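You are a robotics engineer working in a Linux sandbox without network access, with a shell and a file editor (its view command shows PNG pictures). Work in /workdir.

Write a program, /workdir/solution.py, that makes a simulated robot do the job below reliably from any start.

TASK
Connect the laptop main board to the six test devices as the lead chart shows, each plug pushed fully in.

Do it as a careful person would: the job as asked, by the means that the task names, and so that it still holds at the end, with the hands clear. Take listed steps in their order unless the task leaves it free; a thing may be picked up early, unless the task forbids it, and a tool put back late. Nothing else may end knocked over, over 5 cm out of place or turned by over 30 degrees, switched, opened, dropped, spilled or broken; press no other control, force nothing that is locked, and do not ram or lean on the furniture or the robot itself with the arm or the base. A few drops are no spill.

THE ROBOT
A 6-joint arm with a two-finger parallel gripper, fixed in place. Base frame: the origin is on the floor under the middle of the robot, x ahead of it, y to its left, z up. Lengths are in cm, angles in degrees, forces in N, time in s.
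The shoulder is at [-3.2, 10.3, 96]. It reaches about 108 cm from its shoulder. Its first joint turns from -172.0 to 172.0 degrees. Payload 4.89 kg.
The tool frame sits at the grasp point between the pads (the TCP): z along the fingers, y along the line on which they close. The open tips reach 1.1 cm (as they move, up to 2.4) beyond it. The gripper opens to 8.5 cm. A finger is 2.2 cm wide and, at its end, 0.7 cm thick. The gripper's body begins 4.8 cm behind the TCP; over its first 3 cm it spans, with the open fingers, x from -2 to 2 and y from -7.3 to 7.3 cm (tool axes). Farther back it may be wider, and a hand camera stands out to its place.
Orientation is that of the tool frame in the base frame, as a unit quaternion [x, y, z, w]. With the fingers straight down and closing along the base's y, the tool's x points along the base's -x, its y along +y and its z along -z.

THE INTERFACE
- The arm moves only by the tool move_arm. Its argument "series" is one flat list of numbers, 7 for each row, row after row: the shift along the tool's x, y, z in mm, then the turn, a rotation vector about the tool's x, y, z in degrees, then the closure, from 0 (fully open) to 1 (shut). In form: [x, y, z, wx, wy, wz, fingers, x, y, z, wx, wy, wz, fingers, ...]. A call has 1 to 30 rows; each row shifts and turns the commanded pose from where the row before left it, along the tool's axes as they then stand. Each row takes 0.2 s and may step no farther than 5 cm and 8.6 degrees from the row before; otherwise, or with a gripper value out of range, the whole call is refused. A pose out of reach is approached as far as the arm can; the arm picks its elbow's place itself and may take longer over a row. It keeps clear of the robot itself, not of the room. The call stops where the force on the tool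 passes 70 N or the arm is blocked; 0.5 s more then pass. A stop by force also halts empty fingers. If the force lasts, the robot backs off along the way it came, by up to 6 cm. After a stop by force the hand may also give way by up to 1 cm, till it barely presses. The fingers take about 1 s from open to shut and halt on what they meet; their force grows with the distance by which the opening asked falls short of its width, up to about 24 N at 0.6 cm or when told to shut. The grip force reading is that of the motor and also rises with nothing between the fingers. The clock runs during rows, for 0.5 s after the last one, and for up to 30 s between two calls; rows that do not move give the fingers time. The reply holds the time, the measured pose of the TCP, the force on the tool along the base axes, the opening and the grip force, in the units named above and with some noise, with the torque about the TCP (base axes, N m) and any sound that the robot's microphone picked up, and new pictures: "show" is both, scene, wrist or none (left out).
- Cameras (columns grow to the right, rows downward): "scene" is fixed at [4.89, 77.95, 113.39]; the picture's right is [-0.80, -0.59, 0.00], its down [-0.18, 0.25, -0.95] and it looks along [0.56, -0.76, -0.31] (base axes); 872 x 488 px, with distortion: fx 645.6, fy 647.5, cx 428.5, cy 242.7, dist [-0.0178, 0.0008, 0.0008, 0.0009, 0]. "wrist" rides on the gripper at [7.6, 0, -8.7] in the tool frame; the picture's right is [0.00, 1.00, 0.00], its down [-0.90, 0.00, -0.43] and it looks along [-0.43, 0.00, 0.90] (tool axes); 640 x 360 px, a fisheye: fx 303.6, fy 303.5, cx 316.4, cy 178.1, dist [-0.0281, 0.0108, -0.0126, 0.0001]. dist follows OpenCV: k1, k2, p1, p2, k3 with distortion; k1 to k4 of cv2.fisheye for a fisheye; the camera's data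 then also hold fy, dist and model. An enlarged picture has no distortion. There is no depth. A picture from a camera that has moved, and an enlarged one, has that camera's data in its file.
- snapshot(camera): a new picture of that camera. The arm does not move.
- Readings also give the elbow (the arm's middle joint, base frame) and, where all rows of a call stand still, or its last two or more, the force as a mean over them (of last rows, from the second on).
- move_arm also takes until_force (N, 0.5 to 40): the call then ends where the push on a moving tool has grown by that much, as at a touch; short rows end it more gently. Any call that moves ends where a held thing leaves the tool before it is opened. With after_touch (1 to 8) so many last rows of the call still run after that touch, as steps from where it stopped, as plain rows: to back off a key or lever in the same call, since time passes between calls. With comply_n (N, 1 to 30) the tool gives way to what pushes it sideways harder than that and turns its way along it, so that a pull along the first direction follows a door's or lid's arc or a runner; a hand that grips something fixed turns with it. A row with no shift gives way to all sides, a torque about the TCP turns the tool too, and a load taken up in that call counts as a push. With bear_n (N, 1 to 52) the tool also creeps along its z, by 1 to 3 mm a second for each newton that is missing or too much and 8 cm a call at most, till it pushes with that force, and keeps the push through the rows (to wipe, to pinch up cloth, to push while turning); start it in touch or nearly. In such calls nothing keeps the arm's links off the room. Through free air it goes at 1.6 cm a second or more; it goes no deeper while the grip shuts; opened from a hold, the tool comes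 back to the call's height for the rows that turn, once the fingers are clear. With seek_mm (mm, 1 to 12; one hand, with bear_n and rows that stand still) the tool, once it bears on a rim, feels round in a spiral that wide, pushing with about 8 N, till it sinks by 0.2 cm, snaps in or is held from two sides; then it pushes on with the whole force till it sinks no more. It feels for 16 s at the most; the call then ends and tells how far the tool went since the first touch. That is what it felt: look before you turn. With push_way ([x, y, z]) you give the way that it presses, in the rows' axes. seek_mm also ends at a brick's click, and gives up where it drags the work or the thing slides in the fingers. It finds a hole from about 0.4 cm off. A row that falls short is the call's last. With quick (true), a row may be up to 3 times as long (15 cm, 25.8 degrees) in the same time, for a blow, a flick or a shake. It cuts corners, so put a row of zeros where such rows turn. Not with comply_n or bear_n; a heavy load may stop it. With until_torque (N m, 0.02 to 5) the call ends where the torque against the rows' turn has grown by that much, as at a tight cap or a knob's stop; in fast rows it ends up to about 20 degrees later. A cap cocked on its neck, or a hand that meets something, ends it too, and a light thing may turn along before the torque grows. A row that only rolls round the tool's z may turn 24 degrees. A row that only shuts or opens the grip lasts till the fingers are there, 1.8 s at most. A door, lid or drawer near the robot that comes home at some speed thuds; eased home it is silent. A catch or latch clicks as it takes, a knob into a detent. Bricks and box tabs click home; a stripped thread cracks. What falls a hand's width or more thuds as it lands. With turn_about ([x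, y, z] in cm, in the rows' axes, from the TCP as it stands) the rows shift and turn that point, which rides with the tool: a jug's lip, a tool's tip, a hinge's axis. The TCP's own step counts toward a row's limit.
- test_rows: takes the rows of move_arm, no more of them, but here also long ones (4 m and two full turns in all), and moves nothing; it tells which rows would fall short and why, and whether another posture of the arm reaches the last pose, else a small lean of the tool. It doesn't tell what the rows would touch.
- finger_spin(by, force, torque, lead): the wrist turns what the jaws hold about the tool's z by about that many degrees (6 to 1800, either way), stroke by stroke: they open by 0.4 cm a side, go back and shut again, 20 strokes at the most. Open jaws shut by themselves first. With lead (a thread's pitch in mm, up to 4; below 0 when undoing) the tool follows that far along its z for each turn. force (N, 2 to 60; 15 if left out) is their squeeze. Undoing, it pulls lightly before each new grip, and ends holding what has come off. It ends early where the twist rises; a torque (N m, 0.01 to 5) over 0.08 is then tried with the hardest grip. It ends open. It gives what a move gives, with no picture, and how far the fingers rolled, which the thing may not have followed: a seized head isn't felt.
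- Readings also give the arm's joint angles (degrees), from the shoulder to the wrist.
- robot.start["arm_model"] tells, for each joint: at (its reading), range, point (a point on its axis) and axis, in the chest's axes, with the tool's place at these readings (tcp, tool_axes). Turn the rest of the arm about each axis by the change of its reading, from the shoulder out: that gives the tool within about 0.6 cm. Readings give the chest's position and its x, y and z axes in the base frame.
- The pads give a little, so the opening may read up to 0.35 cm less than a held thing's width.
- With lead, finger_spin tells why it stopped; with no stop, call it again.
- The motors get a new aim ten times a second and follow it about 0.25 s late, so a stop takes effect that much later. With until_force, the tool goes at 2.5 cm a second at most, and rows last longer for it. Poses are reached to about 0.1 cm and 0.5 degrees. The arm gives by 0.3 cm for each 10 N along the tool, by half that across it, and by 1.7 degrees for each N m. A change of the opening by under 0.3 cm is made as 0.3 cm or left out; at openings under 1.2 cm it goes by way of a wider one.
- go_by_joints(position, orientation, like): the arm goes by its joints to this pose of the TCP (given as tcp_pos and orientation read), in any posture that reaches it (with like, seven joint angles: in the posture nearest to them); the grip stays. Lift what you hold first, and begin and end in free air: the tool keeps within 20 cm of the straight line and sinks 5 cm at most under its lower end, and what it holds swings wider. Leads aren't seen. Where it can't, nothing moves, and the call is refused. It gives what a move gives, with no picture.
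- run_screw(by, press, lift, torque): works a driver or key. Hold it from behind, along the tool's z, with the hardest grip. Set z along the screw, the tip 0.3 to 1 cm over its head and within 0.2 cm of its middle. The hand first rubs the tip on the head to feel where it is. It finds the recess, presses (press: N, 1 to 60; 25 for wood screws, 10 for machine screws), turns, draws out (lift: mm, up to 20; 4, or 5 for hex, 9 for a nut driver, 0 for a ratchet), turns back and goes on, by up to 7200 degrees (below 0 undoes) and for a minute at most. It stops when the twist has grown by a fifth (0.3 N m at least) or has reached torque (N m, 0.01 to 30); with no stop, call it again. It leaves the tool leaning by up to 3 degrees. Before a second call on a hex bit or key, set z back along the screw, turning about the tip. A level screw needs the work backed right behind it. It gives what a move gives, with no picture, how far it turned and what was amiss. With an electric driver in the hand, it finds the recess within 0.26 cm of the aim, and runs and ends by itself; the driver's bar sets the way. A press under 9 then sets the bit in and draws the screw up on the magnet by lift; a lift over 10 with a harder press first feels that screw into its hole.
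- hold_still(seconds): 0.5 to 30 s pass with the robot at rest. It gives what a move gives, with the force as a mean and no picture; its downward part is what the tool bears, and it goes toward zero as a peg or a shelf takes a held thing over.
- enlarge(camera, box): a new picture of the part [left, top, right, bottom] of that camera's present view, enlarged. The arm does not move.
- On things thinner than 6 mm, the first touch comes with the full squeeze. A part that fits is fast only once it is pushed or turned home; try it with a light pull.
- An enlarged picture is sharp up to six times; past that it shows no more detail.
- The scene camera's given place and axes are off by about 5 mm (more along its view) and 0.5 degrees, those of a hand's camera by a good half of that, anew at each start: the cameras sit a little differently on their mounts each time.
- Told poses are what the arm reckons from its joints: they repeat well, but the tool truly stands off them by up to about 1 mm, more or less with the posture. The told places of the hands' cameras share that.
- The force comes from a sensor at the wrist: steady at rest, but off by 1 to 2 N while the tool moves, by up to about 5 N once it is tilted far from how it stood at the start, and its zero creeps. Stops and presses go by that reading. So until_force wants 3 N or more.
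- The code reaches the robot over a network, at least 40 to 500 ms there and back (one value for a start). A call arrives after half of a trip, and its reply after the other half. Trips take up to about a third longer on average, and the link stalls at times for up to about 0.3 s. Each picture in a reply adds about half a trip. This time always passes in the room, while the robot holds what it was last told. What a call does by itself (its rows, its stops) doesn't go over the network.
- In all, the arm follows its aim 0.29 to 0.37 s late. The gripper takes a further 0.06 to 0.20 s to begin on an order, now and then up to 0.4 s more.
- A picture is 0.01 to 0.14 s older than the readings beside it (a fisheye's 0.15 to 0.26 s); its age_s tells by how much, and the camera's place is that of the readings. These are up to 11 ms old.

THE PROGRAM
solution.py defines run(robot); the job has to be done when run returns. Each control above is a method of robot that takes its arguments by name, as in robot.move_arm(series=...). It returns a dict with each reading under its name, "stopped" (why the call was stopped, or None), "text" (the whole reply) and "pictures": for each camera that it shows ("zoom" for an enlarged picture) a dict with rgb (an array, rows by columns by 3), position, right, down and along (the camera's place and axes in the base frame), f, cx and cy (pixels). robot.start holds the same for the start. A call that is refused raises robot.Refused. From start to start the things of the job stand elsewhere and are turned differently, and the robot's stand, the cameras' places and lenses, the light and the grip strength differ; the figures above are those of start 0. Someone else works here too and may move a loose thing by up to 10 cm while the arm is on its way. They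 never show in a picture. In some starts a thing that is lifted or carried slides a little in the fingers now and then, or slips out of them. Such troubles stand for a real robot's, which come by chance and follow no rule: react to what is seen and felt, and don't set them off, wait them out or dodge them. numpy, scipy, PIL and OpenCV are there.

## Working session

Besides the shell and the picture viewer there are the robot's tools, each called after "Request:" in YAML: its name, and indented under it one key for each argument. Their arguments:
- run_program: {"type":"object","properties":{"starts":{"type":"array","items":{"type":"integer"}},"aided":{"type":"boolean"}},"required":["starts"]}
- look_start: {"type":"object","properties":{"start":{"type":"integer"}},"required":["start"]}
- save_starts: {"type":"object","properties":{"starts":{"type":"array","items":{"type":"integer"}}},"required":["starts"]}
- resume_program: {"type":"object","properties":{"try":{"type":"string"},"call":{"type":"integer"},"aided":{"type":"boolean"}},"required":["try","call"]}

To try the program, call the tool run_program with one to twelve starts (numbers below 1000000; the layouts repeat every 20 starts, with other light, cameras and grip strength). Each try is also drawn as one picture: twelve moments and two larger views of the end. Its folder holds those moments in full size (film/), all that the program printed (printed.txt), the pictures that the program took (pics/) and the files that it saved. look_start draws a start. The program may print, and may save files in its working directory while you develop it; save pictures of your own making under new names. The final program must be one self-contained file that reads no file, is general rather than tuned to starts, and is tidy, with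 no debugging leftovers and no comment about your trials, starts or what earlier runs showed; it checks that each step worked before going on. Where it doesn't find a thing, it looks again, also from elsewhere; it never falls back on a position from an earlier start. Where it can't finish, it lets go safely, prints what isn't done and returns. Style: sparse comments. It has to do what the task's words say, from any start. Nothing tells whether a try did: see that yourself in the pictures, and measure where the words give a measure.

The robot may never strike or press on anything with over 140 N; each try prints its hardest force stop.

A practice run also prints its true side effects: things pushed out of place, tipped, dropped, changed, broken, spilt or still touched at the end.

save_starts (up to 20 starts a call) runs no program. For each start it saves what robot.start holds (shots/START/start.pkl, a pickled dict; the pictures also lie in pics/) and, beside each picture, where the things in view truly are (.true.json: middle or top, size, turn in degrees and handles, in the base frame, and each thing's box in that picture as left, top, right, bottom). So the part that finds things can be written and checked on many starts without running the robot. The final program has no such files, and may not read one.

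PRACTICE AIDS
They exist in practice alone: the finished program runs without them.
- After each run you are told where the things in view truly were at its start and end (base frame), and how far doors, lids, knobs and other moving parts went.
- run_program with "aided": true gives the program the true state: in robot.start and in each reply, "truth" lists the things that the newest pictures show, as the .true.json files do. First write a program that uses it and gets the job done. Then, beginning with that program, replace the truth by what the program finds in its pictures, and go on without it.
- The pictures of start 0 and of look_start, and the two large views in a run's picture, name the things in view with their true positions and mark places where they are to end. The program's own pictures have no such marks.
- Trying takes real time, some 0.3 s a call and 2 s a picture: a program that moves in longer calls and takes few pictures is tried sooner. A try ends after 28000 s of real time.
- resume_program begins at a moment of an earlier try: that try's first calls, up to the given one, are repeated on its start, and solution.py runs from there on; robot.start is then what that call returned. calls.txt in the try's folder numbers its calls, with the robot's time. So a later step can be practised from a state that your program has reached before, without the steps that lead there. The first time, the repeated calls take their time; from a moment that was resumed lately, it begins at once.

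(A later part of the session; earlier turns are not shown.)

```bash
cd /workdir && cat dev/p4_job.py
```

```text
# ---------------------------------------------------------------- the job

TIP, PAD, HOVER, SAG = 2.4, 0.7, 5.3, 0.04
# Outermost points of the hand, with its fingers nearly shut, and of its camera.
HAND = np.array([[x * a, y * b, z] for x, y, z in ((1.1, 2.2, 2.4), (1.4, 3.8, -1.5), (2, 6.5, -5), (3.8, 4.3, -8))
                 for a in (-1, 1) for b in (-1, 1)] + [[10.5, 3, -7], [10.5, -3, -7]])
# Where to look from (board axes), how plug-like a thing must be, and how many tries a socket gets.
ROUNDS = [([(-13, 25), (-13, 0), (-13, -25)], 0.68, 4),
          ([(-11, 34), (-11, 12), (-11, -12), (-11, -34)], 0.55, 7),
          ([(-20, 22), (-20, 0), (-20, -22)], 0.5, 9)]
# Where to aim (sideways, up) after so many pushes that found no hole.
SEARCH = [(0, 0), (0, 0), (0, 0.18), (0, -0.2), (0.17, 0), (-0.17, 0)]


class GiveUp(Exception):
    pass


def backed(tool, by):
    return Pose(tool([0, 0, -by]), tool.R)


@dataclass
class Socket:
    lead: Lead
    name: str
    pose: Pose
    eye: np.ndarray
    done: bool = False
    tries: int = 0

    def seat(self, gap=0.0):
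        """Pose of a plug in line with the socket, that far short of home."""
        return Pose(self.pose([-BODY / 2 - gap, 0, 0]), self.pose.R)

    @property
    def on_board(self):
        return self.name == self.lead.port

    def gap(self, plug):
        return -self.seat().local(plug.p)[0]


class Job:
    def __init__(self, robot):
        self.arm, self.board = Arm(robot), None
        self.sockets, self.plans = [], []
        self.mirages = []  # (lead, place) of what looked like a loose plug but gave no grasp

    def over(self, x, y, z, lean):
        """A tool pose at a place in the board's axes."""
        return Pose(self.board([x, y, z]), hand(self.board.R, lean))

    # ------------------------------------------------------------ finding the rig

    def find_board(self):
        arm = self.arm
        for place in ([50, 14, 103], [42, 0, 106], [42, 28, 106], [58, 14, 103]):
            arm.move(Pose(np.array(place, float), hand(turn(), 25)), rest=2)
            view = arm.look(arm.pose([0, 0, 14]), 260)
            rough = bench_colour(view, block((62, 69.5), (-15, 15), (0, 0), (16, 60, 1)) + [0, place[1], BENCH_GUESS])
            score, board = find_board(View(view.data, balance=rough), BENCH_GUESS)
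            say('board', score, board, rough)  #D
            if score > 0.35:
                self.board = board
                arm.balance = bench_colour(view, board(block((-16, -2.5), (-12, 11.5), (0, 0), (28, 48, 1))))
                return
        raise GiveUp('the main board was not found')

    def find_mount(self):
        arm, best = self.arm, 0
        for x, y in ((-16, 0), (-19, 20), (-19, -20)):
            arm.move(self.over(x, y, 9, 0), rest=2)
            view = View(arm.look(arm.pose.p, 310).data, balance=arm.balance)
            mount, share = find_mount(view, arm.pose, arm.width)
            say('mount', mount, share, arm.balance, keep('mount', view, tool=arm.pose, width=arm.width))  #D
            if share > best:
                arm.mount, best = mount, share
            if best > 0.65:
                break

    def measure_socket(self, lead, name, guess, bar):
        for back, up in ((5.5, 4.5), (4.5, 7), (8, 4)):
            self.arm.move(Pose(guess([-back, 0, up]), hand(guess.R, 20)), rest=2)
            view = self.arm.look(guess([0, 0, -1.2]), 130)
            _, start = find_bar(view, guess, lead, bar, (-1.6, 1.6))
            pose, share = fit_socket(view, start, lead, bar)
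            say('socket', lead.colour, pose, share, keep('socket', view, [socket_marks(pose, lead, bar)], start=guess, lead=lead, bar=bar))  #D
            if share > 0.8:
                self.sockets.append(Socket(lead, name, pose, view.origin))
                return

    def lacking(self, on_board):
        return [lead for lead in CHART if not any(s.lead is lead and s.on_board == on_board for s in self.sockets)]

    def find_ports(self):
        for _ in range(2):
            for lead in self.lacking(True):
                guess = Pose(self.board([0, board_offset(lead), PORT_HEIGHT]), self.board.R)
                self.measure_socket(lead, lead.port, guess, BOARD_BAR)
            if len(self.sockets) < 2:
                raise GiveUp('the ports of the main board were not found')
            self.sockets.sort(key=lambda s: s.pose.p[1])
            middles = [s.pose([0, -board_offset(s.lead), -PORT_HEIGHT]) for s in self.sockets]
            dx, dy, _ = self.sockets[-1].pose.p - self.sockets[0].pose.p
            self.board = Pose(np.median(middles, 0), turn(np.degrees(np.arctan2(-dx, dy))))

    def find_devices(self):
        row = Pose(self.board.p + PORT_HEIGHT * UP, self.board.R)
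        for back, up in ((19, 16), (14, 11), (24, 14)):
            if not self.lacking(False):
                break
            bars, chosen = [], {}
            for side in (1, -1):
                self.arm.move(self.over(-back, 25 * side, up, 25), rest=2)
                view = self.arm.look(self.board([0, 26 * side, 2]), 300)
                bars += [(*find_bar(view, row, lead, DEVICE_BAR, sorted((13 * side, 42 * side))), lead)
                         for lead in self.lacking(False)]
            for score, guess, lead in sorted(bars, key=lambda bar: -bar[0]):
                known = [*chosen.values(), *(s.pose for s in self.sockets)]
                if score > 0.05 and lead not in chosen and all(np.linalg.norm(guess.p - k.p) > 4 for k in known):
                    chosen[lead] = guess
            for lead, guess in sorted(chosen.items(), key=lambda item: item[1].p[1]):
                self.measure_socket(lead, lead.device, guess, DEVICE_BAR)
        for socket in self.sockets:
            socket.pose = socket.pose.settled(row.p[2], socket.eye)
        say('board', self.board)  #D

    # ------------------------------------------------------------ choosing a plug

    def plan_at(self, pose):
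        return min(self.plans, key=lambda plan: np.linalg.norm(plan.middle - pose.p))

    def cramped(self, pose, width):
        """How much of the room that the fingers need beside a thing is taken."""
        return sum(self.plan_at(pose).clutter(pose, (-1.5, 1.2), (k * (width / 2 + 0.2), k * (width / 2 + 1.3)))
                   for k in (-1, 1))

    def survey(self, places, least):
        """(socket, plug) for the loose plugs on the bench, the easiest first."""
        self.plans, offers = [], []
        for x, y in sorted(places, key=lambda place: place[1] * -np.sign(self.board.local(self.arm.pose.p)[1])):
            self.arm.move(self.over(x, y, 22, 0), rest=2)
            view = self.arm.look(self.board([x, y, 0]), 340)
            self.plans.append(Plan(view, self.board, 0.55, (x - 18, min(x + 16, -0.1)), (y - 21, y + 21)))
            self.plans[-1].view = view  #D
        for lead in CHART:
            free = sorted((s for s in self.sockets if s.lead is lead and not s.done), key=lambda s: s.pose.p[1])
            if not free:
                continue
            plugs = distinct([(score - 0.003 * np.linalg.norm(plug.p - plan.middle), plug)
                              for plan in self.plans for score, plug in plan.plugs(lead) if score > least])
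            mirages = [place for other, place in self.mirages if other is lead]
            plugs = [f for f in plugs if all(np.linalg.norm(f[1].p - place) > 1.5 for place in mirages)]
            plugs = sorted(plugs[:len(free)], key=lambda f: f[1].p[1])
            if len(plugs) == len(free):
                offers += [(score, socket, plug) for socket, (score, plug) in zip(free, plugs)]
            else:
                offers += [(score - 1, min(free, key=lambda s: abs(s.pose.p[1] - plug.p[1])), plug)
                           for score, plug in plugs]

        def cost(offer):
            score, socket, plug = offer
            cramped = self.cramped(plug, socket.lead.width)
            # Once plugged in, a lead hangs over whatever lies in front of its socket.
            others = [(*socket.pose.local(p.p)[:2], s.lead.width / 2)
                      for _, s, p in offers if s.lead is not socket.lead]
            buries = sum(ramp(abs(y) - half, 1.8, 0.8) * ramp(x, -19, -11) * (1 + ramp(x, -7, -4))
                         for x, y, half in others)
            say('  offer', socket.name, plug, 'score', score, 'cramped', cramped, 'buries', float(buries))  #D
            return 3 * cramped + 3 * max(0.85 - score, 0) + buries + 3 * (not socket.on_board) + socket.tries

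        say(*[keep('plan', plan.view, [rim(plan.view, p, s.lead) for _, s, p in offers], board=self.board) for plan in self.plans])  #D
        return [offer[1:] for offer in sorted(offers, key=cost)]

    def free_spot(self, lead, near):
        """A clear patch of bench near a place, for a plug to lie on facing the sockets."""
        y = self.board.local(near)[1]
        spots = [Pose(self.board([a, np.clip(y + b, -36, 35), lead.height / 2]), self.board.R)
                 for a in np.arange(-16, -6.9, 1.5) for b in np.arange(-8, 8.1, 0.5)]
        return min(spots, key=lambda spot: self.plan_at(spot).clutter(spot, (-2.5, 3), (-2.3, 2.3))
                   + 0.006 * np.linalg.norm(spot.p - near))

    # ------------------------------------------------------------ picking it up

    def straddle(self, lead, plug, lean, along=0.0, aside=0.0):
        """The tool's pose with the pads as deep beside the plug as the bench allows."""
        yaw, pitch, _ = angles(plug.R)
        R = hand(turn(yaw, pitch), lean)
        tip = plug([along - 0.1, aside, 0])
        lowest = max(tip[2] - lead.height / 2 - 0.2, self.board.p[2]) + 0.08
        tip[2] = lowest + 1.1 * abs(np.sin(np.radians(lean + pitch)))
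        return Pose(tip - TIP * R[:, 2], R)

    def clear_of_rig(self, tool):
        x, y, z = self.board.local(tool(HAND)).T
        return np.all((x < -0.3) | (z > np.where(np.abs(y) < 11.5, 6.5, 12.5)))

    def approach(self, socket, plug):
        """(lean, twist) of the hand that suits both the plug and its socket, or None."""
        toward = -np.sign(angles(self.board.R.T @ plug.R)[0])
        for twist in (0, 20, 40):
            for lean in (13, 20, 28):
                tool = self.straddle(socket.lead, Pose(plug.p, turn(toward * twist) @ plug.R), lean)
                home = Pose(socket.seat(-1.5).p + 2 * UP, hand(socket.pose.R, lean))
                if self.clear_of_rig(tool) and self.arm.reaches(backed(tool, HOVER), tool, home):
                    return lean, toward * twist
        return None

    def inspect(self, lead, plug, tool):
        """Two close looks, the last from right above: the plug's exact pose and the views."""
        arm, views = self.arm, []
        above = backed(tool, HOVER)
        side = tool.R[:, 1] * (-7 if tool.R[:, 1] @ self.board.R[:, 0] > 0 else 7)
        for pose in (Pose(above.p + side + UP, above.R), above):
            arm.move(pose, rest=2)
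            views.append(arm.look(plug.p + 0.7 * UP, 170))
        x, y, _ = self.board.local(plug.p)
        plan = Plan(views[1], self.board, lead.height / 2, (x - 6, min(x + 6, 0.4)), (y - 6, y + 6))
        starts = [f[1] for f in plan.plugs(lead) if np.linalg.norm(f[1].p - plug.p) < 3][:1] or [plug]
        sigma = [0.8, 0.8, 0.8, 0.1 if lead.round else 8, 10, 10]
        eye = views[1].origin - starts[0].p
        best, share = None, 0
        for rise in (0, 0.6, 1.3):
            fit = fit_plug(views, Pose(starts[0].p + eye * rise / eye[2], starts[0].R), lead, sigma)
            best, share = max((best, share), fit, key=lambda f: f[1])
            if share > 0.85:
                break
        say('inspect', starts[0], '->', best, share, *[keep('look', v, [rim(v, best or plug, lead)], lead=lead, plug=plug, board=self.board) for v in views])  #D
        if share > 0.5:
            lying = self.board.p[2] + lead.height / 2 + 1.1 * max(abs(best.R[2, 0]) - 0.04, 0)
            return best.settled(lying, views[1].origin), views
        self.mirages.append((lead, plug.p))
        return None, views

    def finger_room(self, lead, plug, lean, views):
        """(hindrance, shift along the plug, room on its left and right) that keep other leads out of the grasp."""
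        maps, edge = [foreign(view, lead) for view in views], lead.width / 2

        def fouling(along, room, side):
            tool = self.straddle(lead, plug, lean, along)

            def share(near, far, top):
                points = tool(block((-1.2, 1.2), (side * near, side * far), (TIP - top, TIP), (9, 5, 12)))
                return taken(views, maps, points).reshape(9, 5, 12).max(2).mean()

            return share(edge + room, edge + room + PAD, 4.2) + 0.7 * share(edge + 0.05, edge + room, 4.2)

        costs = {key: fouling(*key) for key in product((0, -0.45), (0.5, 0.25), (1, -1))}
        choices = [(costs[along, left, 1] + costs[along, right, -1] + 0.1 * (abs(along) + 1 - left - right),
                    along, left, right) for along, left, right in product((0, -0.45), (0.5, 0.25), (0.5, 0.25))]
        say('  room', np.array(min(choices)), np.array(list(costs.values())))  #D
        return min(choices)

    def close_on(self, lead, plug, tool, opening):
        """Come down round the plug and grip it; returns its pose in the tool frame, or None."""
        arm = self.arm
        if abs(arm.width - opening) > 0.25:
            arm.grip(opening)
        arm.move(backed(tool, HOVER - 0.5), backed(tool, 1.8), step=1.5, rest=1)
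        arm.shift(tool.p - arm.pose.p, step=0.45, until_force=10)
        say('  down', arm.pose.p - tool.p, arm.force, arm.width)  #D
        if arm.pose.p[2] - tool.p[2] < 0.4:
            arm.grip(0)
            say('  grip', arm.width, arm.reply['finger_force'], arm.force)  #D
            if abs(arm.width - lead.width) < 0.2:
                x, _, z = arm.pose.local(plug.p)
                axis = plug.R[:, 0] @ arm.pose.R
                lean = np.degrees(np.arctan2(axis[2], np.hypot(axis[0], axis[1])))
                return Pose(np.array([x, 0, z]), hand(turn(), lean).T)
            arm.grip(opening)
        arm.move(backed(tool, HOVER), step=1.5)
        return None

    def snagged(self, view, lead, held, ahead):
        """Does another lead lie across the held plug, up to that far ahead of it?"""
        half = lead.width / 2 - 0.15
        top = block((-BODY / 2, BODY / 2 + ahead), (-half, half), (0.3, 0.3), (16, 7, 1))
        share = taken([view], [foreign(view, lead)], (self.arm.pose * held)(top)).mean()
        say('  snagged?', share)  #D
        return share > 0.08

    def pull_clear(self, lead, plug):
        """Take a hemmed-in plug by its cable and lay it where there is room."""
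        cable = replace(lead, width=CABLE, height=CABLE)
        grasps = [(self.cramped(pose, CABLE) + 0.03 * k, pose, self.straddle(cable, pose, 5))
                  for k, pose in enumerate(self.plan_at(plug).cable(lead, plug))]
        say('  cable', *[f'{g[0]:.2f}' for g in grasps])  #D
        for _, pose, tool in sorted(grasps, key=lambda grasp: grasp[0]):
            if self.clear_of_rig(tool) and self.arm.reaches(backed(tool, HOVER), tool):
                self.arm.move(backed(tool, HOVER + 2), rest=2)
                keep('cable', self.arm.look(pose.p, 200), [pose([[0, 0, 0], [1, 0, 0], [-1, 0, 0]])])  #D
                if self.close_on(cable, pose, tool, CABLE + 1.1) is not None:
                    keep('cable', self.arm.look(pose.p, 200))  #D
                    self.put_down(replace(lead, width=CABLE), self.arm.pose.inverse() * plug, 0.7)
                    keep('cable', self.arm.look(self.arm.pose([0, 0, 8]), 250))  #D
                return

    def pick_up(self, socket, rough):
        """Grip the plug so that it can be plugged in; returns its pose in the tool frame, or None."""
        arm, lead = self.arm, socket.lead
        way = self.approach(socket, rough)
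        say('  approach', way)  #D
        if way is None:
            self.mirages.append((lead, rough.p))
            return None
        lean, twist = way
        arm.closure = 1 - (lead.width + 1.0) / 8.5
        plug, views = self.inspect(lead, rough, self.straddle(lead, Pose(rough.p, turn(twist) @ rough.R), lean))
        if plug is None:
            return None
        for other in self.sockets:
            if other.lead is lead and np.linalg.norm(other.seat().p - plug.p) < 1.2:
                self.mirages.append((lead, rough.p))
                self.confirm(other)
                return None
        socket.tries += 1
        hindrance, along, left, right = (0, 0, 1.3, 1.3) if twist else self.finger_room(lead, plug, lean, views)
        tool = self.straddle(lead, Pose(plug.p, turn(twist) @ plug.R), lean, along, (left - right) / 2)
        held = None
        if self.clear_of_rig(tool) and (hindrance < 0.7 or socket.tries % 2 == 0):
            held = self.close_on(lead, plug, tool, lead.width + left + right)
        if held is None:
            if (hindrance > 0.25 or socket.tries > 1) and np.linalg.norm(plug.p - rough.p) < 1:
                self.pull_clear(lead, rough)
            return None
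        view = arm.look(plug.p, 120)
        seen, share = fit_held(view, arm.pose, held, lead)  #D
        say('  at grip', held.inverse() * seen, share, keep('grip', view, [rim(view, arm.pose * seen, lead)], lead=lead, tool=arm.pose, held=held))  #D
        if twist or abs(arm.width - lead.width) > 0.075 or self.snagged(view, lead, held, 0):
            self.put_down(lead, held, 0.7)
            return None
        return held

    def carry(self, socket, held):
        """Draw the nose out from under other leads, lift the plug over them and bring it to the socket."""
        arm, lead = self.arm, socket.lead
        plug = arm.pose * held
        out = plug([-lead.nose - 0.7, 0, 0]) + 0.5 * UP
        x, y, z = self.board.local(out)
        overhead = any(s.done and abs(s.pose.local(out)[1]) < 3.0 for s in self.sockets)
        x = min(x, -BODY / 2 - lead.nose - (4.0 if overhead else 1.0))
        front = socket.seat(lead.nose + 0.8)
        path = [Pose(out, plug.R), Pose(self.board([x, y, z]), plug.R),
                Pose(self.board([x, y, PORT_HEIGHT + 1.9]) - 0.8 * plug.R[:, 0], plug.R),
                Pose(front.p + 1.9 * UP, front.R), front]
        return arm.move(*(pose * held.inverse() for pose in path), step=1.5, rest=2)

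    def put_down(self, lead, held, height):
        """Lay the plug on a clear patch, carrying it that high above the bench."""
        arm, plug = self.arm, self.arm.pose * held
        if arm.width > 0.3:
            spot = self.free_spot(lead, plug.p)
            say('  put down', spot)  #D
            lift = max(spot.p[2] + height - plug.p[2], 0) * UP
            path = [Pose(plug([-1.5, 0, 0]) + lift, plug.R), Pose(spot.p + height * UP, spot.R),
                    Pose(spot.p + 0.7 * UP, spot.R)]
            arm.move(*(pose * held.inverse() for pose in path), step=1.2)
            arm.shift(-0.6 * UP, step=0.3, until_force=6)
        self.let_go(lead)

    def let_go(self, lead):
        self.arm.grip(lead.width + 1.0)
        self.arm.move(backed(self.arm.pose, 2), backed(self.arm.pose, HOVER), step=1.5)

    # ------------------------------------------------------------ plugging it in

    def push(self, socket, held):
        """Push straight ahead in short steps, yielding sideways.

        Returns whether the socket snapped shut and, if the nose met no hole, the gap there."""
        arm, way = self.arm, socket.pose.R[:, 0]
        rest_force, load, stride = arm.force, np.zeros(3), 0.45
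        snapped, touch, entered, gap = False, None, False, np.inf
        for _ in range(20):
            arm.shift(way * stride + 0.4 * (load - (load @ way) * way) / STIFFNESS, step=0.25, rest=2)
            load, before, gap = arm.force - rest_force, gap, socket.gap(arm.pose * held)
            push = -load @ way
            snapped = snapped or 'snap' in arm.reply['text']
            touch = gap if touch is None and push > 3.5 else touch
            entered = gap < socket.lead.nose - 0.4 or touch is not None and touch - gap > 0.16
            say('    push', socket.pose.local((arm.pose * held).p)[1:], gap, load, snapped, arm.width)  #D
            home = snapped and push > 16 and before - gap < 0.05
            if home or push > (27 if entered else 17) or gap < -0.5 or arm.reply['stopped']:
                break
            stride = np.clip((21 - push) / 40, 0.16, 0.35)
        arm.relax(rest_force)
        say('    relaxed', arm.force - rest_force, socket.gap(arm.pose * held))  #D
        return snapped, None if entered else touch

    def in_hand(self, lead, held):
        """The held plug's pose after a fresh look, or None if it is lost or unfit to go in."""
        arm = self.arm
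        if abs(arm.width - lead.width) > 0.2:
            say('lost', arm.width)  #D
            return None
        view = arm.look(arm.pose(held.p), 120)
        seen, share = fit_held(view, arm.pose, held, lead)
        say('  in hand', held.inverse() * seen, share, keep('hand', view, [rim(view, arm.pose * seen, lead)], lead=lead, tool=arm.pose, held=held))  #D
        if self.snagged(view, lead, held, lead.nose + 0.5):
            return None
        slid, sight = seen.p - held.p, unit(held.p - arm.camera.p)
        moved = np.linalg.norm(slid - 0.7 * (slid @ sight) * sight) > 0.13 or between(seen.R, held.R) > 4.5
        if share < 0.7 or not moved:
            return held
        say('  slid', slid)  #D
        return seen if 8 < np.degrees(np.arcsin(seen.R[2, 0])) < 38 else None

    def insert(self, socket, held):
        """Find the hole and push the plug home; returns whether it went, and where the plug is held."""
        arm, lead, misses = self.arm, socket.lead, 0
        for _ in range(len(SEARCH) + 1):
            seen = self.in_hand(lead, held)
            if seen is None:
                break
            held, (dy, dz) = seen, SEARCH[misses % len(SEARCH)]
            arm.home_in(socket.seat(lead.nose + 0.25).nudged([0, dy, dz + SAG, 0, 0, 0]) * held.inverse())
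            arm.send([], rest=2)
            snapped, touch = self.push(socket, held)
            if snapped:
                return True, held
            rise = socket.pose.local(arm.pose(held.p))[2] - SAG
            arm.shift(-(lead.nose + 0.8 - socket.gap(arm.pose * held)) * socket.pose.R[:, 0], step=0.4, rest=2)
            misses = 0 if touch is None else misses + 1
            if touch is None:
                # It jammed in the hole; the height at which it settled tells its tilt.
                tilt = np.degrees(0.75 * rise / (BODY / 2 + lead.nose)) + np.copysign(2.2, rise)
                held = held.nudged([0, 0, 0, 0, tilt, 0])
                say('  jammed', rise)  #D
            elif abs(touch - lead.nose) > 0.1:
                # Only a touch tells well where the plug is along the camera's line of sight.
                sight = unit(held.p - arm.camera.p)
                held = Pose(held.p + sight * np.clip(touch - lead.nose, -0.4, 0.6) / (sight @ held.R[:, 0]), held.R)
                say('  touch moved it', touch - lead.nose)  #D
        return False, held

    def check(self, socket):
        """How far the socket's plug stands short of home, or None if none is seen in it."""
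        arm, lead = self.arm, socket.lead
        arm.move(Pose(socket.pose([-4.0, 0, 6.8]), hand(socket.pose.R, 20)), rest=2)
        view = arm.look(socket.seat().p, 120)
        sigma = [0.8, 0.1, 0.02, 0.5, 0.5, 0.5]
        fits = [fit_plug([view], socket.seat(gap), lead, sigma, (16, 10, 6, 5, 5)) for gap in (0, 0.35, 0.7)]
        pose, share = max(fits, key=lambda fit: fit[1])
        say('check', socket.name, socket.gap(pose), socket.seat().inverse() * pose, share, keep('check', view, [rim(view, pose, lead)], lead=lead, socket=socket.pose))  #D
        top = pose(block((-1.1, 1.1), (-0.3 * lead.width, 0.3 * lead.width), (lead.height / 2,) * 2, (12, 5, 1)))
        filled = view.sample(likeness(blur(view.rgb, 1.5), lead, 0.7), top).mean()
        return socket.gap(pose) if share > 0.4 and filled > 0.65 else None

    def confirm(self, socket):
        """See that the socket's plug is fully in, and press it home where it is not."""
        lead, gap = socket.lead, self.check(socket)
        for _ in range(2):
            if gap is None or gap < 0.12:
                break
            plug = socket.seat(gap)
            held = self.close_on(lead, plug, self.straddle(lead, plug, 13), lead.width + 1.0)
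            if held is not None:
                self.push(socket, held)
                self.let_go(lead)
            gap = self.check(socket)
        socket.done = gap is not None and gap < 0.3

    def connect(self, socket, plug):
        say('=====', socket.name, socket.lead.colour, 't', self.arm.reply['time_s'])  #D
        held = self.pick_up(socket, plug)
        if held is None:
            return
        home = self.carry(socket, held)
        if home:
            home, held = self.insert(socket, held)
        if home:
            self.let_go(socket.lead)
            self.confirm(socket)
        else:
            self.put_down(socket.lead, held, PORT_HEIGHT + 1.2)

    def connect_all(self):
        for places, least, patience in ROUNDS:
            self.mirages = []
            while not all(s.done for s in self.sockets):
                offers = [o for o in self.survey(places, least) if o[0].tries < patience]
                if not offers or len(self.mirages) > 12:
                    break
                self.connect(*offers[0])

    def work(self):
        self.find_board()
        self.find_mount()
        self.find_ports()
        self.find_devices()
        for _ in range(3):
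            self.connect_all()
            connected = [s for s in self.sockets if s.done]
            for socket in sorted(self.sockets, key=lambda s: s.pose.p[1]):
                self.confirm(socket)
            if all(s.done for s in connected):
                break

    def withdraw(self):
        """Let go of whatever is held and lift the hand clear."""
        arm = self.arm
        if arm.closure == 1:
            arm.grip(arm.width + 1.0)
        arm.move(backed(arm.pose, HOVER), step=1.5)
        if self.board:
            arm.move(self.over(-15, 0, 22, 0))


def run(robot):
    job = Job(robot)
    for step in (job.work, job.withdraw):
        try:
            step()
        except (GiveUp, robot.Refused) as reason:
            print('Stopped:', reason)
    done = {s.name for s in job.sockets if s.done}
    missing = [name for lead in CHART for name in (lead.port, lead.device) if name not in done]
    print('tries', [s.tries for s in job.sockets])  #D
    print('Not connected: ' + ', '.join(missing) if missing else 'All twelve plugs are in.')
```

```bash
cd /workdir && cat dev/p1_vision.py dev/p3_arm.py
```

```text
"""Connect the laptop main board to the six test devices as the lead chart shows."""
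from dataclasses import dataclass, replace
from itertools import product

import cv2
import numpy as np
from scipy.spatial.transform import Rotation

UP = np.array([0.0, 0.0, 1.0])


@dataclass(frozen=True)
class Lead:
    """One row of the lead chart, with the sizes (cm) of its plugs and sockets."""
    colour: str
    port: str
    device: str
    hue: float
    saturation: float
    width: float
    height: float
    nose: float
    round: bool
    hole: tuple


CHART = [
    Lead('red', 'POWER', 'BENCH SUPPLY', -2, 0.6, 1.1, 1.1, 0.95, True, (0.65, 0.65)),
    Lead('blue', 'VIDEO', 'TEST MONITOR', 224, 0.62, 2.0, 1.1, 0.9, False, (1.52, 0.57)),
    Lead('yellow', 'NETWORK', 'NETWORK HUB', 51, 0.6, 1.4, 1.3, 1.3, False, (1.3, 0.9)),
    Lead('white', 'USB', 'DISK DOCK', None, 0, 1.6, 0.9, 0.9, False, (1.33, 0.57)),
    Lead('orange', 'TYPE C', 'LOAD TESTER', 24, 0.6, 1.3, 0.8, 0.65, False, (0.96, 0.36)),
    Lead('green', 'AUDIO', 'TEST SPEAKER', 148, 0.42, 0.9, 0.9, 1.4, True, (0.43, 0.43)),
]
BODY, BOOT, CABLE = 2.8, 0.8, 0.4
PORT_PITCH, PORT_HEIGHT = 3.6, 3.6
# Colour bar under a socket: width, height, distance below the socket.
BOARD_BAR, DEVICE_BAR = (2.79, 0.645, 2.765), (4.68, 0.605, 2.08)
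BENCH_GUESS = 74.0


# ---------------------------------------------------------------- geometry

def turn(yaw=0.0, pitch=0.0, roll=0.0):
    """Axes of a thing whose x points ahead; a positive pitch raises its x."""
    return Rotation.from_euler('ZYX', [yaw, -pitch, roll], degrees=True).as_matrix()


def angles(R):
    yaw, pitch, roll = Rotation.from_matrix(R).as_euler('ZYX', degrees=True)
    return yaw, -pitch, roll


def unit(vector):
    return vector / np.linalg.norm(vector)


def between(A, B):
    return np.degrees(Rotation.from_matrix(A.T @ B).magnitude())


def hand(R, lean):
    """Tool axes that straddle a thing with axes R, the fingers leaning ahead."""
    return R @ turn(pitch=lean) @ np.diag([-1.0, 1.0, -1.0])


@dataclass
class Pose:
    p: np.ndarray
    R: np.ndarray

    def __call__(self, local):
        return self.p + np.asarray(local) @ self.R.T

    def local(self, world):
        return (np.asarray(world) - self.p) @ self.R

    def __mul__(self, other):
        return Pose(self(other.p), self.R @ other.R)

    def inverse(self):
        return Pose(-self.p @ self.R, self.R.T)

    def nudged(self, step):
        return Pose(self(step[:3]), self.R @ Rotation.from_rotvec(step[3:], degrees=True).as_matrix())

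    def settled(self, z, eye):
        """Slid to a height that it nearly has, along the line of sight, where a picture tells least."""
        sight = self.p - eye
        return Pose(self.p + sight * (z - self.p[2]) / sight[2], self.R) if abs(z - self.p[2]) < 0.28 else self


# ---------------------------------------------------------------- pictures

class View:
    """A picture with its camera; colours are scaled so that the bench is grey."""

    def __init__(self, picture, mount=(0, 0, 0), balance=(1, 1, 1)):
        self.data = picture
        self.axes = np.array([picture['right'], picture['down'], picture['along']], float)
        self.origin = np.array(picture['position'], float) + np.asarray(mount) @ self.axes
        self.rgb = picture['rgb'].astype(np.float32) / np.float32(balance)
        self.balance = balance  #D

    def project(self, points):
        c = self.data
        x, y, z = np.moveaxis((np.asarray(points, float) - self.origin) @ self.axes.T, -1, 0)
        if c.get('model') == 'fisheye':
            r = np.hypot(x, y) + 1e-9
            t = np.arctan2(r, z)
            scale = t * np.polyval([*c['dist'][3::-1], 1], t * t) / r
            scale = np.where(t < 1.02, scale, 1e3)
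        else:
            scale = 1 / np.maximum(z, 1e-3)
        return np.stack([c['cx'] + c['f'] * x * scale, c['cy'] + c.get('fy', c['f']) * y * scale], -1)

    def inside(self, uv, margin=2):
        h, w = self.rgb.shape[:2]
        return (uv > margin).all(-1) & (uv < [w - 1 - margin, h - 1 - margin]).all(-1)

    def sample(self, image, points):
        return pick(image, self.project(points))


def pick(image, uv):
    grid = np.ascontiguousarray(uv, np.float32).reshape(-1, uv.shape[-2], 2)
    out = cv2.remap(image, grid, None, cv2.INTER_LINEAR, borderMode=cv2.BORDER_CONSTANT)
    return out.reshape(uv.shape[:-1] + image.shape[2:])


def blur(image, sigma):
    return cv2.GaussianBlur(image, (0, 0), sigma)


def ramp(x, low, high):
    return np.clip((x - low) / (high - low), 0, 1).astype(np.float32)


def grid(first, second):
    return np.stack(np.meshgrid(first, second, indexing='ij'), -1)


def block(xs, ys, zs, counts):
    axes = [np.linspace(*span, n) for span, n in zip((xs, ys, zs), counts)]
    return np.stack(np.meshgrid(*axes, indexing='ij'), -1).reshape(counts[0], -1, 3)


def chroma(rgb):
    r, g, b = np.moveaxis(rgb, -1, 0)
    return r - (g + b) / 2, 0.866 * (g - b)


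def ink(rgb, lead):
    """How strongly each pixel shows the lead's colour; nearly linear across an edge."""
    a, b = chroma(rgb)
    if lead.hue is None:
        return (rgb[..., 2] - np.maximum(np.hypot(a, b) - 0.3 * rgb.max(-1), 0)).astype(np.float32)
    c, s = np.cos(np.radians(lead.hue)), np.sin(np.radians(lead.hue))
    strict = 1.8 if lead.hue < 90 else 0.7
    return np.maximum(a * c + b * s - strict * np.abs(b * c - a * s), 0).astype(np.float32)


def likeness(rgb, lead, ground=1.0):
    """0 to 1 for each pixel: is it the lead's colour? ground is the brightness around."""
    top = rgb.max(-1)
    a, b = chroma(rgb)
    saturation = np.hypot(a, b) / (top + 0.1)
    if lead.hue is None:
        return ramp(rgb[..., 2] / ground, 1.15, 1.4) * ramp(saturation, 0.42, 0.32)
    off = np.abs((np.degrees(np.arctan2(b, a)) - lead.hue + 180) % 360 - 180)
    spread = 13 if lead.hue < 90 else 28
    return ramp(saturation / lead.saturation, 0.5, 0.75) * ramp(off, 1.2 * spread, 0.8 * spread)


def find_edges(field, uv, normals, reach):
    """Offsets along the normals to where the field falls most steeply, and by how much."""
    steps = np.linspace(-reach - 1, reach + 1, 2 * int(reach) + 3)
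    line = uv[:, None] + steps[:, None] * normals[:, None]
    side = normals[:, None, ::-1] * [1, -1]
    profile = sum(pick(field, line + k * side) for k in (-2, 0, 2)) / 3
    fall = profile[:, :-2] - profile[:, 2:]
    near = np.exp(-0.5 * (steps[1:-1] / reach) ** 2)
    k = np.clip(np.argmax(fall * near, 1), 1, fall.shape[1] - 2)
    a, b, c = (fall[np.arange(len(k)), k + j] for j in (-1, 0, 1))
    shift = np.clip(0.5 * (a - c) / np.minimum(a - 2 * b + c, -1e-6), -1, 1)
    return steps[k + 1] + shift * (steps[1] - steps[0]), b


def fit_outline(outline, start, sigma, reaches, prior=None):
    """Move a pose until its outline lies on the edges in the pictures.

    outline(pose) gives parts (view, field, local points, outward normals in the picture);
    sigma is how far (cm, degrees) the pose may be from the prior.
    Returns the pose and the share of the outline that found its edge."""
    pose, prior = start, prior or start
    stiffness = 1 / np.square(sigma)
    for reach in reaches:
        J, offsets, trust = [], [], []
        for view, field, local, normals in outline(pose):
            uv = view.project(pose(local))
            offset, fall = find_edges(blur(field, max(1.0, reach / 10)), uv, normals, reach)
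            strong = ramp(fall / max(np.percentile(fall, 70), 1e-3), 0.1, 0.35) * (fall > 0.004)
            offsets.append(offset)
            trust.append(strong * view.inside(uv))
            J.append(np.stack([((view.project(pose.nudged(step)(local)) - uv) * normals).sum(1) / 0.01
                               for step in 0.01 * np.eye(6)], 1))
        J, offsets, trust = map(np.concatenate, (J, offsets, trust))
        drift = np.r_[pose.local(prior.p), Rotation.from_matrix(pose.R.T @ prior.R).as_rotvec(degrees=True)]
        step, noise = np.zeros(6), max(0.8, reach / 5)
        for scale in noise * np.array([5, 3, 2, 1.5, 1.5, 1.5]):
            weight = trust / (1 + ((offsets - J @ step) / scale) ** 2) ** 2 * 25 / (len(trust) * noise ** 2)
            step = np.linalg.solve((J.T * weight) @ J + np.diag(stiffness),
                                   (J.T * weight) @ offsets + stiffness * drift)
        pose = pose.nudged(step)
    return pose, float(np.mean(trust * (np.abs(offsets - J @ step) < reach / 1.5)))


def polyline(view, pose, corners, spacing):
    """Points along straight pieces, with the normals to their left in the picture."""
    corners = np.asarray(corners, float)
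    points, normals = [], []
    for a, b in zip(corners[:-1], corners[1:]):
        n = max(1, int(np.linalg.norm(b - a) / spacing))
        points.append(a + (np.arange(n)[:, None] + 0.5) / n * (b - a))
        du, dv = np.diff(view.project(pose([a, b])), axis=0)[0]
        normals.append(np.tile([dv, -du], (n, 1)) / max(np.hypot(du, dv), 1e-9))
    return np.concatenate(points), np.concatenate(normals)


def outward(view, pose, points, normals, centre):
    away = view.project(pose(points)) - view.project(pose(centre))
    return normals * np.sign((away * normals).sum(1))[:, None]


# ---------------------------------------------------------------- the arm

STIFFNESS = np.array([30.0, 60.0, 35.0])


class Arm:
    """Moves, grips and looks, and keeps track of the commanded pose."""

    def __init__(self, robot):
        self.robot = robot
        self.read(robot.start)
        self.aim, self.closure = self.pose, 0.0
        self.lens = robot.start['pictures']['wrist']
        self.camera = self.pose.inverse() * Pose(np.array(self.lens['position'], float), View(self.lens).axes.T)
        self.mount, self.balance = np.zeros(3), np.ones(3)

    def read(self, reply):
        self.reply, self.width = reply, reply['width']
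        self.pose = Pose(np.array(reply['tcp_pos'], float), Rotation.from_quat(reply['orientation']).as_matrix())
        self.force = np.array(reply.get('mean force', reply['force']), float)

    def rows(self, goals, step):
        rows, start = [], self.aim
        for goal in goals:
            spin = Rotation.from_matrix(start.R.T @ goal.R).as_rotvec(degrees=True)
            n = int(max(np.linalg.norm(goal.p - start.p) / step, np.linalg.norm(spin) / (1.7 * step))) + 1
            for k in range(n):
                axes = start.R @ Rotation.from_rotvec(spin * k / n, degrees=True).as_matrix()
                rows.append([*(10 * (goal.p - start.p) @ axes / n), *(spin / n), self.closure])
            start = goal
        return rows

    def send(self, goals, step=4.0, rest=0, **options):
        """Take the commanded pose through the goals; False if the arm stopped short."""
        rows = self.rows(goals, step) + [[0] * 6 + [self.closure]] * rest
        for k in range(0, len(rows), 30):
            self.read(self.robot.move_arm(series=np.ravel(rows[k:k + 30]).astype(float).tolist(), **options))
            if self.reply['stopped']:
                say('STOP', self.reply['stopped'], self.pose.p, self.force)  #D
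                self.aim = self.pose
                return False
        self.aim = goals[-1] if goals else self.aim
        return True

    def move(self, *goals, **options):
        """A move that begins in free air, where the command and the tool agree."""
        self.aim = Pose(self.pose.p if np.linalg.norm(self.pose.p - self.aim.p) > 0.15 else self.aim.p,
                        self.pose.R if between(self.pose.R, self.aim.R) > 0.8 else self.aim.R)
        return self.send(goals, **options)

    def shift(self, by, **options):
        return self.send([Pose(self.aim.p + by, self.aim.R)], **options)

    def reaches(self, *goals):
        series = np.ravel(self.rows(goals, 30.0)).astype(float).tolist()
        return 'would fall short' not in self.robot.test_rows(series=series)['text']

    def home_in(self, goal):
        """Bring the measured pose onto the goal."""
        self.move(goal, step=1.0)
        for _ in range(5):
            error = goal.p - self.pose.p
            if np.all(np.abs(error) < [0.1, 0.04, 0.04]):
                break
            self.shift(0.7 * error)

    def relax(self, rest_force):
        """Take the strain out of the arm while it holds something fixed."""
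        for _ in range(5):
            load = self.force - rest_force
            if np.linalg.norm(load) < 2.5:
                break
            self.shift(0.8 * load / STIFFNESS, rest=2)

    def grip(self, width):
        self.closure = float(np.clip(1 - width / 8.5, 0, 1))
        self.send([], rest=1)

    def look(self, point=None, size=140):
        """An enlarged picture of the hand camera round a point, or all of its view."""
        if point is None:
            return View(self.robot.snapshot(camera='wrist')['pictures']['wrist'], self.mount, self.balance)
        camera = self.pose * self.camera
        whole = View(dict(self.lens, position=camera.p, **dict(zip(('right', 'down', 'along'), camera.R.T))),
                     self.mount)
        middle = np.clip(whole.project(point), size / 2, np.array(whole.rgb.shape[1::-1]) - size / 2)
        reply = self.robot.enlarge(camera='wrist', box=np.r_[middle - size / 2, middle + size / 2].tolist())
        return View(reply['pictures']['zoom'], self.mount, self.balance)
```

```bash
cd /workdir && cat dev/p2_find.py; ls runs/024_start75009 | head -80
```

```text
# ---------------------------------------------------------------- the hand camera's mount

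def pad_outline(view, tool, half):
    """Edges of the open finger pads, as (1 if brighter inside else -1, points, normals)."""
    tip, parts = 1.1, []
    for sign, a, b, inner in [
            (-1, (-1.1, 0, -1.0), (-1.1, 0, -2.2), (0, 0.3, -2)),
            (-1, (0.6, 0, 0), (-0.6, 0, 0), (0, 0.3, -2)),
            (-1, (1.0, 0.1, -0.14), (1.0, 0.55, -0.14), (1.1, 0.3, -2)),
            (-1, (1.1, 0.65, -0.7), (1.1, 0.65, -1.2), (1.1, 0.3, -1)),
            (1, (1.1, 0.65, -2.0), (1.1, 0.65, -3.6), (1.1, 0.3, -2.5)),
            (1, (1.1, 0.218, -0.8), (1.1, 0.218, -3.6), (1.1, 0.5, -2)),
            (1, (1.1, 0.27, -3.75), (1.1, 0.6, -3.75), (1.1, 0.4, -2))]:
        for side in (-1, 1):
            a_, b_, inner_ = (np.array([a, b, inner]) + [0, half, tip]) * [1, side, 1]
            points, normals = polyline(view, tool, [a_, b_], np.linalg.norm(a_ - b_) / 6.5)
            parts.append((sign, points, outward(view, tool, points, normals, inner_)))
    return parts


def find_mount(view, tool, width):
    """How far the camera sits from its told place (camera axes), from the open fingers."""
    light = np.log(view.rgb.mean(-1) + 0.12)
    parts = pad_outline(view, tool, width / 2)
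    points = tool(np.concatenate([p for _, p, _ in parts]))
    normals = np.concatenate([n * sign for sign, _, n in parts])
    across, deep = np.arange(-1, 1.01, 0.07), np.arange(-1.4, 1.41, 0.14)
    shifts = np.stack(np.meshgrid(across, across, deep), -1).reshape(-1, 3) @ view.axes
    uv = view.project(points + shifts[:, None])
    soft = blur(light, 2.5)
    fall = pick(soft, uv - 3 * normals) - pick(soft, uv + 3 * normals)
    start = Pose(tool.p + shifts[np.argmax(np.tanh(fall / 0.2).mean(1))], tool.R)
    pose, share = fit_outline(lambda _: [(view, sign * light, p, n) for sign, p, n in parts],
                              start, [1, 1, 1, 0.01, 0.01, 0.01], (6, 4, 3))
    return view.axes @ (tool.p - pose.p), share


# ---------------------------------------------------------------- the board and the devices

def bench_colour(view, points):
    uv = view.project(points)
    return np.median(pick(view.data['rgb'], uv)[view.inside(uv)], 0)


def board_offset(lead):
    return (2.5 - CHART.index(lead)) * PORT_PITCH


def find_board(view, bench):
    """The middle of the board's front edge on the bench, by its row of six colour bars."""
    cell, best = 0.2, (0, None)
    fields = [likeness(blur(view.rgb, 0.7), lead, 0.55) for lead in CHART]
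    dark = ramp(view.rgb.max(-1), 0.62, 0.42)
    centre = np.array([75.0, 12.0, bench + PORT_HEIGHT - BOARD_BAR[2]])
    cells = grid(np.arange(-40, 40, cell), np.arange(-60, 60, cell))
    for yaw in np.arange(-24, 25, 2):
        R = turn(yaw)
        uv = view.project(centre + cells @ R[:, :2].T)
        shade = pick(dark, uv)
        score = 0
        for lead, field in zip(CHART, fields):
            bar = cv2.blur(pick(field, uv), (13, 1))
            gaps = np.roll(shade, 9, 1) + np.roll(shade, -9, 1)
            score = score + np.roll(bar * (0.2 + 0.4 * gaps), -round(board_offset(lead) / cell), 1) / 6
        score = blur(score, 1.0)
        k = np.unravel_index(np.argmax(score), score.shape)
        if score[k] > best[0]:
            p = centre + R[:, :2] @ cells[k]
            best = (float(score[k]), Pose(np.array([p[0], p[1], bench]), R))
    return best


def find_bar(view, row, lead, bar, span):
    """(score, socket) for the best colour bar in the front plane of a row of sockets."""
    width, height, drop = bar
    cell, margin = 0.1, width / 2 + 0.8
    cells = grid(np.arange(-2.3, 2.3, cell), np.arange(span[0] - margin, span[1] + margin, cell))
    uv = view.project(row(np.dstack([0 * cells[..., 0], cells[..., 1], cells[..., 0] - drop])))
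    rgb = pick(view.rgb, uv)

    def patch(w, h, y, z):
        mean = cv2.blur(rgb, (round(w / cell) | 1, round(h / cell) | 1))
        return np.roll(ink(mean, lead), (-round(z / cell), -round(y / cell)), (0, 1))

    inside = np.min([patch(width / 3, 0.2, k * width / 3.2, 0) for k in (-1, 0, 1)], 0)
    around = np.max([patch(width, 0.2, 0, k * height) for k in (-1, 1)]
                    + [patch(0.3, 0.2, k * (width / 2 + 0.35), 0) for k in (-1, 1)], 0)
    core = np.s_[8:-8, round(margin / cell):-round(margin / cell)]
    score = blur((inside - around) * view.inside(uv), 1.0)[core]
    k = np.unravel_index(np.argmax(score), score.shape)
    z, y = cells[core][k]
    return float(score[k]), Pose(row([0, y, z]), row.R)


def fit_socket(view, start, lead, bar):
    """A socket's pose (x into it), from its colour bar and the edge of its hole."""
    def box(w, h, z):
        return [[0, w / 2, z + h / 2], [0, -w / 2, z + h / 2], [0, -w / 2, z - h / 2],
                [0, w / 2, z - h / 2], [0, w / 2, z + h / 2]]

    def part(field, corners, centre, spacing, pose):
        points, normals = polyline(view, pose, corners, spacing)
        return view, field, points, outward(view, pose, points, normals, centre)

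    colour, dark = ink(blur(view.rgb, 0.7), lead), -view.rgb.mean(-1)
    arc = np.linspace(0, 2 * np.pi, 25)
    ring = np.stack([0 * arc, np.cos(arc), np.sin(arc)], 1) * lead.hole[0] / 2
    hole = ring if lead.round else box(*lead.hole, 0)

    def bar_only(pose):
        corners, centre = box(bar[0], bar[1], -bar[2]), [0, 0, -bar[2]]
        return [part(colour, corners[k:k + 2], centre, (0.2, 0.06)[k % 2], pose) for k in range(4)]

    def both(pose):
        return bar_only(pose) + [part(dark, hole, [0, 0, 0], 0.08, pose)]

    sigma = [0.7, 0.7, 0.7, 0.3, 0.05, 0.3]
    pose, _ = fit_outline(bar_only, start, sigma, (20, 12, 6))
    return fit_outline(both, pose, sigma, (7, 4, 3), start)


# ---------------------------------------------------------------- plugs

def body_points(lead):
    r = 0.43 if lead.round else 0.2
    arc = np.linspace(0, np.pi / 2, 6)
    octant = np.array([[np.sin(b), np.cos(b) * np.cos(a), np.cos(b) * np.sin(a)] for a in arc for b in arc])
    corner = np.array([BODY, lead.width, lead.height]) / 2 - r + r * octant
    return np.concatenate([corner * [x, y, z] for x in (-1, 1) for y in (-1, 1) for z in (-1, 1)])


def plug_outline(view, pose, points):
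    """The body's silhouette, less the stretch where the boot leaves it."""
    uv = view.project(pose(points))
    hull = cv2.convexHull(uv.astype(np.float32), returnPoints=False)[:, 0]
    hull = np.r_[hull, hull[0]]
    sides = np.diff(uv[hull], axis=0)
    ends = np.r_[0, np.cumsum(np.hypot(*sides.T))]
    at = (np.arange(90) + 0.5) / 90 * ends[-1]
    k = np.searchsorted(ends, at) - 1
    share = ((at - ends[k]) / (ends[k + 1] - ends[k]))[:, None]
    local = points[hull[k]] * (1 - share) + points[hull[k + 1]] * share
    normals = sides[k][:, ::-1] * [1, -1] / np.hypot(*sides[k].T)[:, None]
    normals = outward(view, pose, local, normals, [0, 0, 0])
    boot = [[x, rho * np.cos(a), rho * np.sin(a)] for x, rho in ((-BODY / 2, 0.4), (-BODY / 2 - 2, 0.33))
            for a in np.linspace(0, 2 * np.pi, 12)]
    boot = cv2.convexHull(view.project(pose(boot)).astype(np.float32))
    clear = [cv2.pointPolygonTest(boot, tuple(p), False) < 0 for p in view.project(pose(local))]
    return local[clear], normals[clear]


def fit_plug(views, start, lead, sigma, reaches=(22, 16, 10, 6, 4, 3)):
    """A plug's pose: the middle of its body, x towards its nose."""
    colours, points = [ink(blur(view.rgb, 1.0), lead) for view in views], body_points(lead)
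    return fit_outline(lambda pose: [(view, colour, *plug_outline(view, pose, points))
                                     for view, colour in zip(views, colours)], start, sigma, reaches)


def fit_held(view, tool, held, lead):
    """A plug's pose in the tool frame, from the edges that the pads leave free."""
    colour, points = ink(blur(view.rgb, 1.0), lead), body_points(lead)

    def outline(pose):
        local, normals = plug_outline(view, pose, points)
        free = (np.abs(normals[:, 0]) < 0.45) | (tool.local(pose(local))[:, 0] > 1.2)
        return [(view, colour, local[free], normals[free])]

    sigma = [0.5, 0.1, 0.003, 0.03, 0.03, 0.03] if lead.round else [0.5, 0.2, 0.5, 0.3, 8, 0.3]
    fits = [fit_outline(outline, tool * held.nudged([x, 0, 0, 0, 0, 0]), sigma, (22, 16, 10, 6, 4, 3))
            for x in (0, -0.4, 0.4)]
    pose, share = max(fits, key=lambda fit: fit[1] + 0.15 * (fit is fits[0]))
    return tool.inverse() * pose, share


def foreign(view, lead):
    """For each of the other leads, a map of where its colour shows."""
    rgb = blur(view.rgb, 1.5)
    return [likeness(rgb, other) for other in CHART if other is not lead]


def taken(views, maps, points):
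    """0 to 1 for each point in space: do all the views show the same other lead there?"""
    return np.min([[view.sample(image, points) for image in images] for view, images in zip(views, maps)], 0).max(0)


class Plan:
    """A view redrawn from above, at a height over the bench and in the board's axes."""
    CELL = 0.1

    def __init__(self, view, board, height, xs, ys):
        self.frame = frame = Pose(board([0, 0, height]), board.R)
        self.height, self.corner = height, np.array([xs[0], ys[0]])
        self.middle = frame([np.mean(xs), np.mean(ys), 0])
        self.cells = grid(np.arange(*xs, self.CELL), np.arange(*ys, self.CELL))
        uv = view.project(frame(np.dstack([self.cells, 0 * self.cells[..., 0]])))
        self.seen = view.inside(uv)
        self.rgb = blur(pick(blur(view.rgb, 0.8), uv), 0.6)
        blue = np.where(self.seen, self.rgb[..., 2], 1)
        ground = cv2.medianBlur(np.clip(blue * 100, 0, 255).astype(np.uint8), 61) / np.float32(100)
        self.ground = np.maximum(ground, 0.75)
        self.maps = {lead: likeness(self.rgb, lead, self.ground) for lead in CHART}

    def at(self, image, xy):
        return pick(image, ((xy - self.corner) / self.CELL)[..., ::-1])

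    def clutter(self, plug, xs, ys):
        """Share of a patch of bench, in the plug's axes, that is taken by leads."""
        xy = self.frame.local(plug(block(xs, ys, (0, 0), (14, 12, 1))))[..., :2]
        return float(np.max([self.at(image, xy) for image in self.maps.values()], 0).mean())

    def cable(self, lead, plug):
        """Poses along the cable behind a plug, each with its x towards the plug."""
        image, poses = blur(self.maps[lead], 1.5), []
        xy = self.frame.local(plug([-BODY / 2 - BOOT, 0, 0]))[:2]
        yaw = angles(self.frame.R.T @ plug.R)[0]
        for _ in range(10):
            yaws = yaw + np.arange(-24, 25, 3)
            rays = xy - np.array([np.outer(np.linspace(0.4, 1.2, 5), turn(a)[:2, 0]) for a in yaws])
            yaw = yaws[np.argmax(self.at(image, rays).mean(1))]
            xy = xy - 0.5 * turn(yaw)[:2, 0]
            poses.append(self.frame * Pose(np.r_[xy, CABLE / 2 - self.height], turn(yaw)))
        return poses[1:]

    def match(self, lead, places, yaws):
        half = lead.width / 2
        along = np.linspace(-1.15, 1.15, 7)
        flank = np.linspace(0.29, half - 0.1, 2)
        groups = [grid(along, flank), grid(along, -flank), grid(along, [0]),
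                  grid(np.linspace(-3.2, -1.7, 5), [0]),
                  grid(np.linspace(-1.2, 1.2, 5), [-half - 0.35, half + 0.35]),
                  grid([-2.0], [-half - 0.1, -0.6, 0.6, half + 0.1]),
                  grid([1.85, 2.9, 3.3], [-0.15, 0.15])]
        groups = [g.reshape(-1, 2) for g in groups]
        turned = np.array([np.concatenate(groups) @ turn(yaw)[:2, :2].T for yaw in yaws])
        values = self.at(self.maps[lead], places[:, None, None] + turned)
        left, right, core, tail, sides, back, front = (
            v.mean(-1) for v in np.split(values, np.cumsum([len(g) for g in groups])[:-1], -1))
        score = (0.55 * np.minimum(left, right) + 0.2 * core + 0.25 * tail
                 - 0.4 * sides - 0.2 * back - 0.3 * front)
        i, j = np.unravel_index(np.argmax(score), score.shape)
        return float(score[i, j]), places[i], yaws[j]

    def plugs(self, lead):
        """(score, pose) of whatever looks like this lead's plug, best first."""
        blobs, found = blur(self.maps[lead], 3.5), []
        wide, near = np.arange(-1.4, 1.5, 0.2), np.arange(-0.2, 0.21, 0.05)
        for _ in range(8):
            k = np.unravel_index(np.argmax(blobs), blobs.shape)
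            if blobs[k] < 0.45:
                break
            blobs[np.linalg.norm(self.cells - self.cells[k], axis=-1) < 1.6] = 0
            _, xy, yaw = self.match(lead, self.cells[k] + grid(wide, wide).reshape(-1, 2), np.arange(-180, 180, 10))
            score, xy, yaw = self.match(lead, xy + grid(near, near).reshape(-1, 2), yaw + np.arange(-10, 11, 2))
            found.append((score, self.frame * Pose(np.r_[xy, 0], turn(yaw))))
        ends = [[BODY / 2 + lead.nose, 0, 0], [-BODY / 2 - BOOT, 0, 0]]
        return distinct([f for f in found if f[0] > 0.45 and self.frame.local(f[1](ends))[:, 0].max() < 0.6])


def distinct(found, gap=1.3):
    kept = []
    for score, pose in sorted(found, key=lambda f: -f[0]):
        if all(np.any(np.abs(other.local(pose.p)[:2]) > [2.5, gap]) for _, other in kept):
            kept.append((score, pose))
    return kept
calls.txt
d001_mount.jpg
d001_mount.pkl
d002_socket.jpg
d002_socket.pkl
d003_socket.jpg
d003_socket.pkl
d004_socket.jpg
d004_socket.pkl
d005_socket.jpg
d005_socket.pkl
d006_socket.jpg
d006_socket.pkl
d007_socket.jpg
d007_socket.pkl
d008_socket.jpg
d008_socket.pkl
d009_socket.jpg
d009_socket.pkl
d010_socket.jpg
d010_socket.pkl
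d011_socket.jpg
d011_socket.pkl
d012_socket.jpg
d012_socket.pkl
d013_socket.jpg
d013_socket.pkl
d014_plan.jpg
d014_plan.pkl
d015_plan.jpg
d015_plan.pkl
d016_plan.jpg
d016_plan.pkl
d017_look.jpg
d017_look.pkl
d018_look.jpg
d018_look.pkl
d019_grip.jpg
d019_grip.pkl
d020_hand.jpg
d020_hand.pkl
d021_check.jpg
d021_check.pkl
d022_plan.jpg
d022_plan.pkl
d023_plan.jpg
d023_plan.pkl
d024_plan.jpg
d024_plan.pkl
d025_look.jpg
d025_look.pkl
d026_look.jpg
d026_look.pkl
d027_grip.jpg
d027_grip.pkl
d028_hand.jpg
d028_hand.pkl
d029_check.jpg
d029_check.pkl
d030_plan.jpg
d030_plan.pkl
d031_plan.jpg
d031_plan.pkl
d032_plan.jpg
d032_plan.pkl
d033_look.jpg
d033_look.pkl
d034_look.jpg
d034_look.pkl
d035_grip.jpg
d035_grip.pkl
d036_hand.jpg
d036_hand.pkl
d037_check.jpg
d037_check.pkl
d038_plan.jpg
d038_plan.pkl
d039_plan.jpg
d039_plan.pkl
d040_plan.jpg
```

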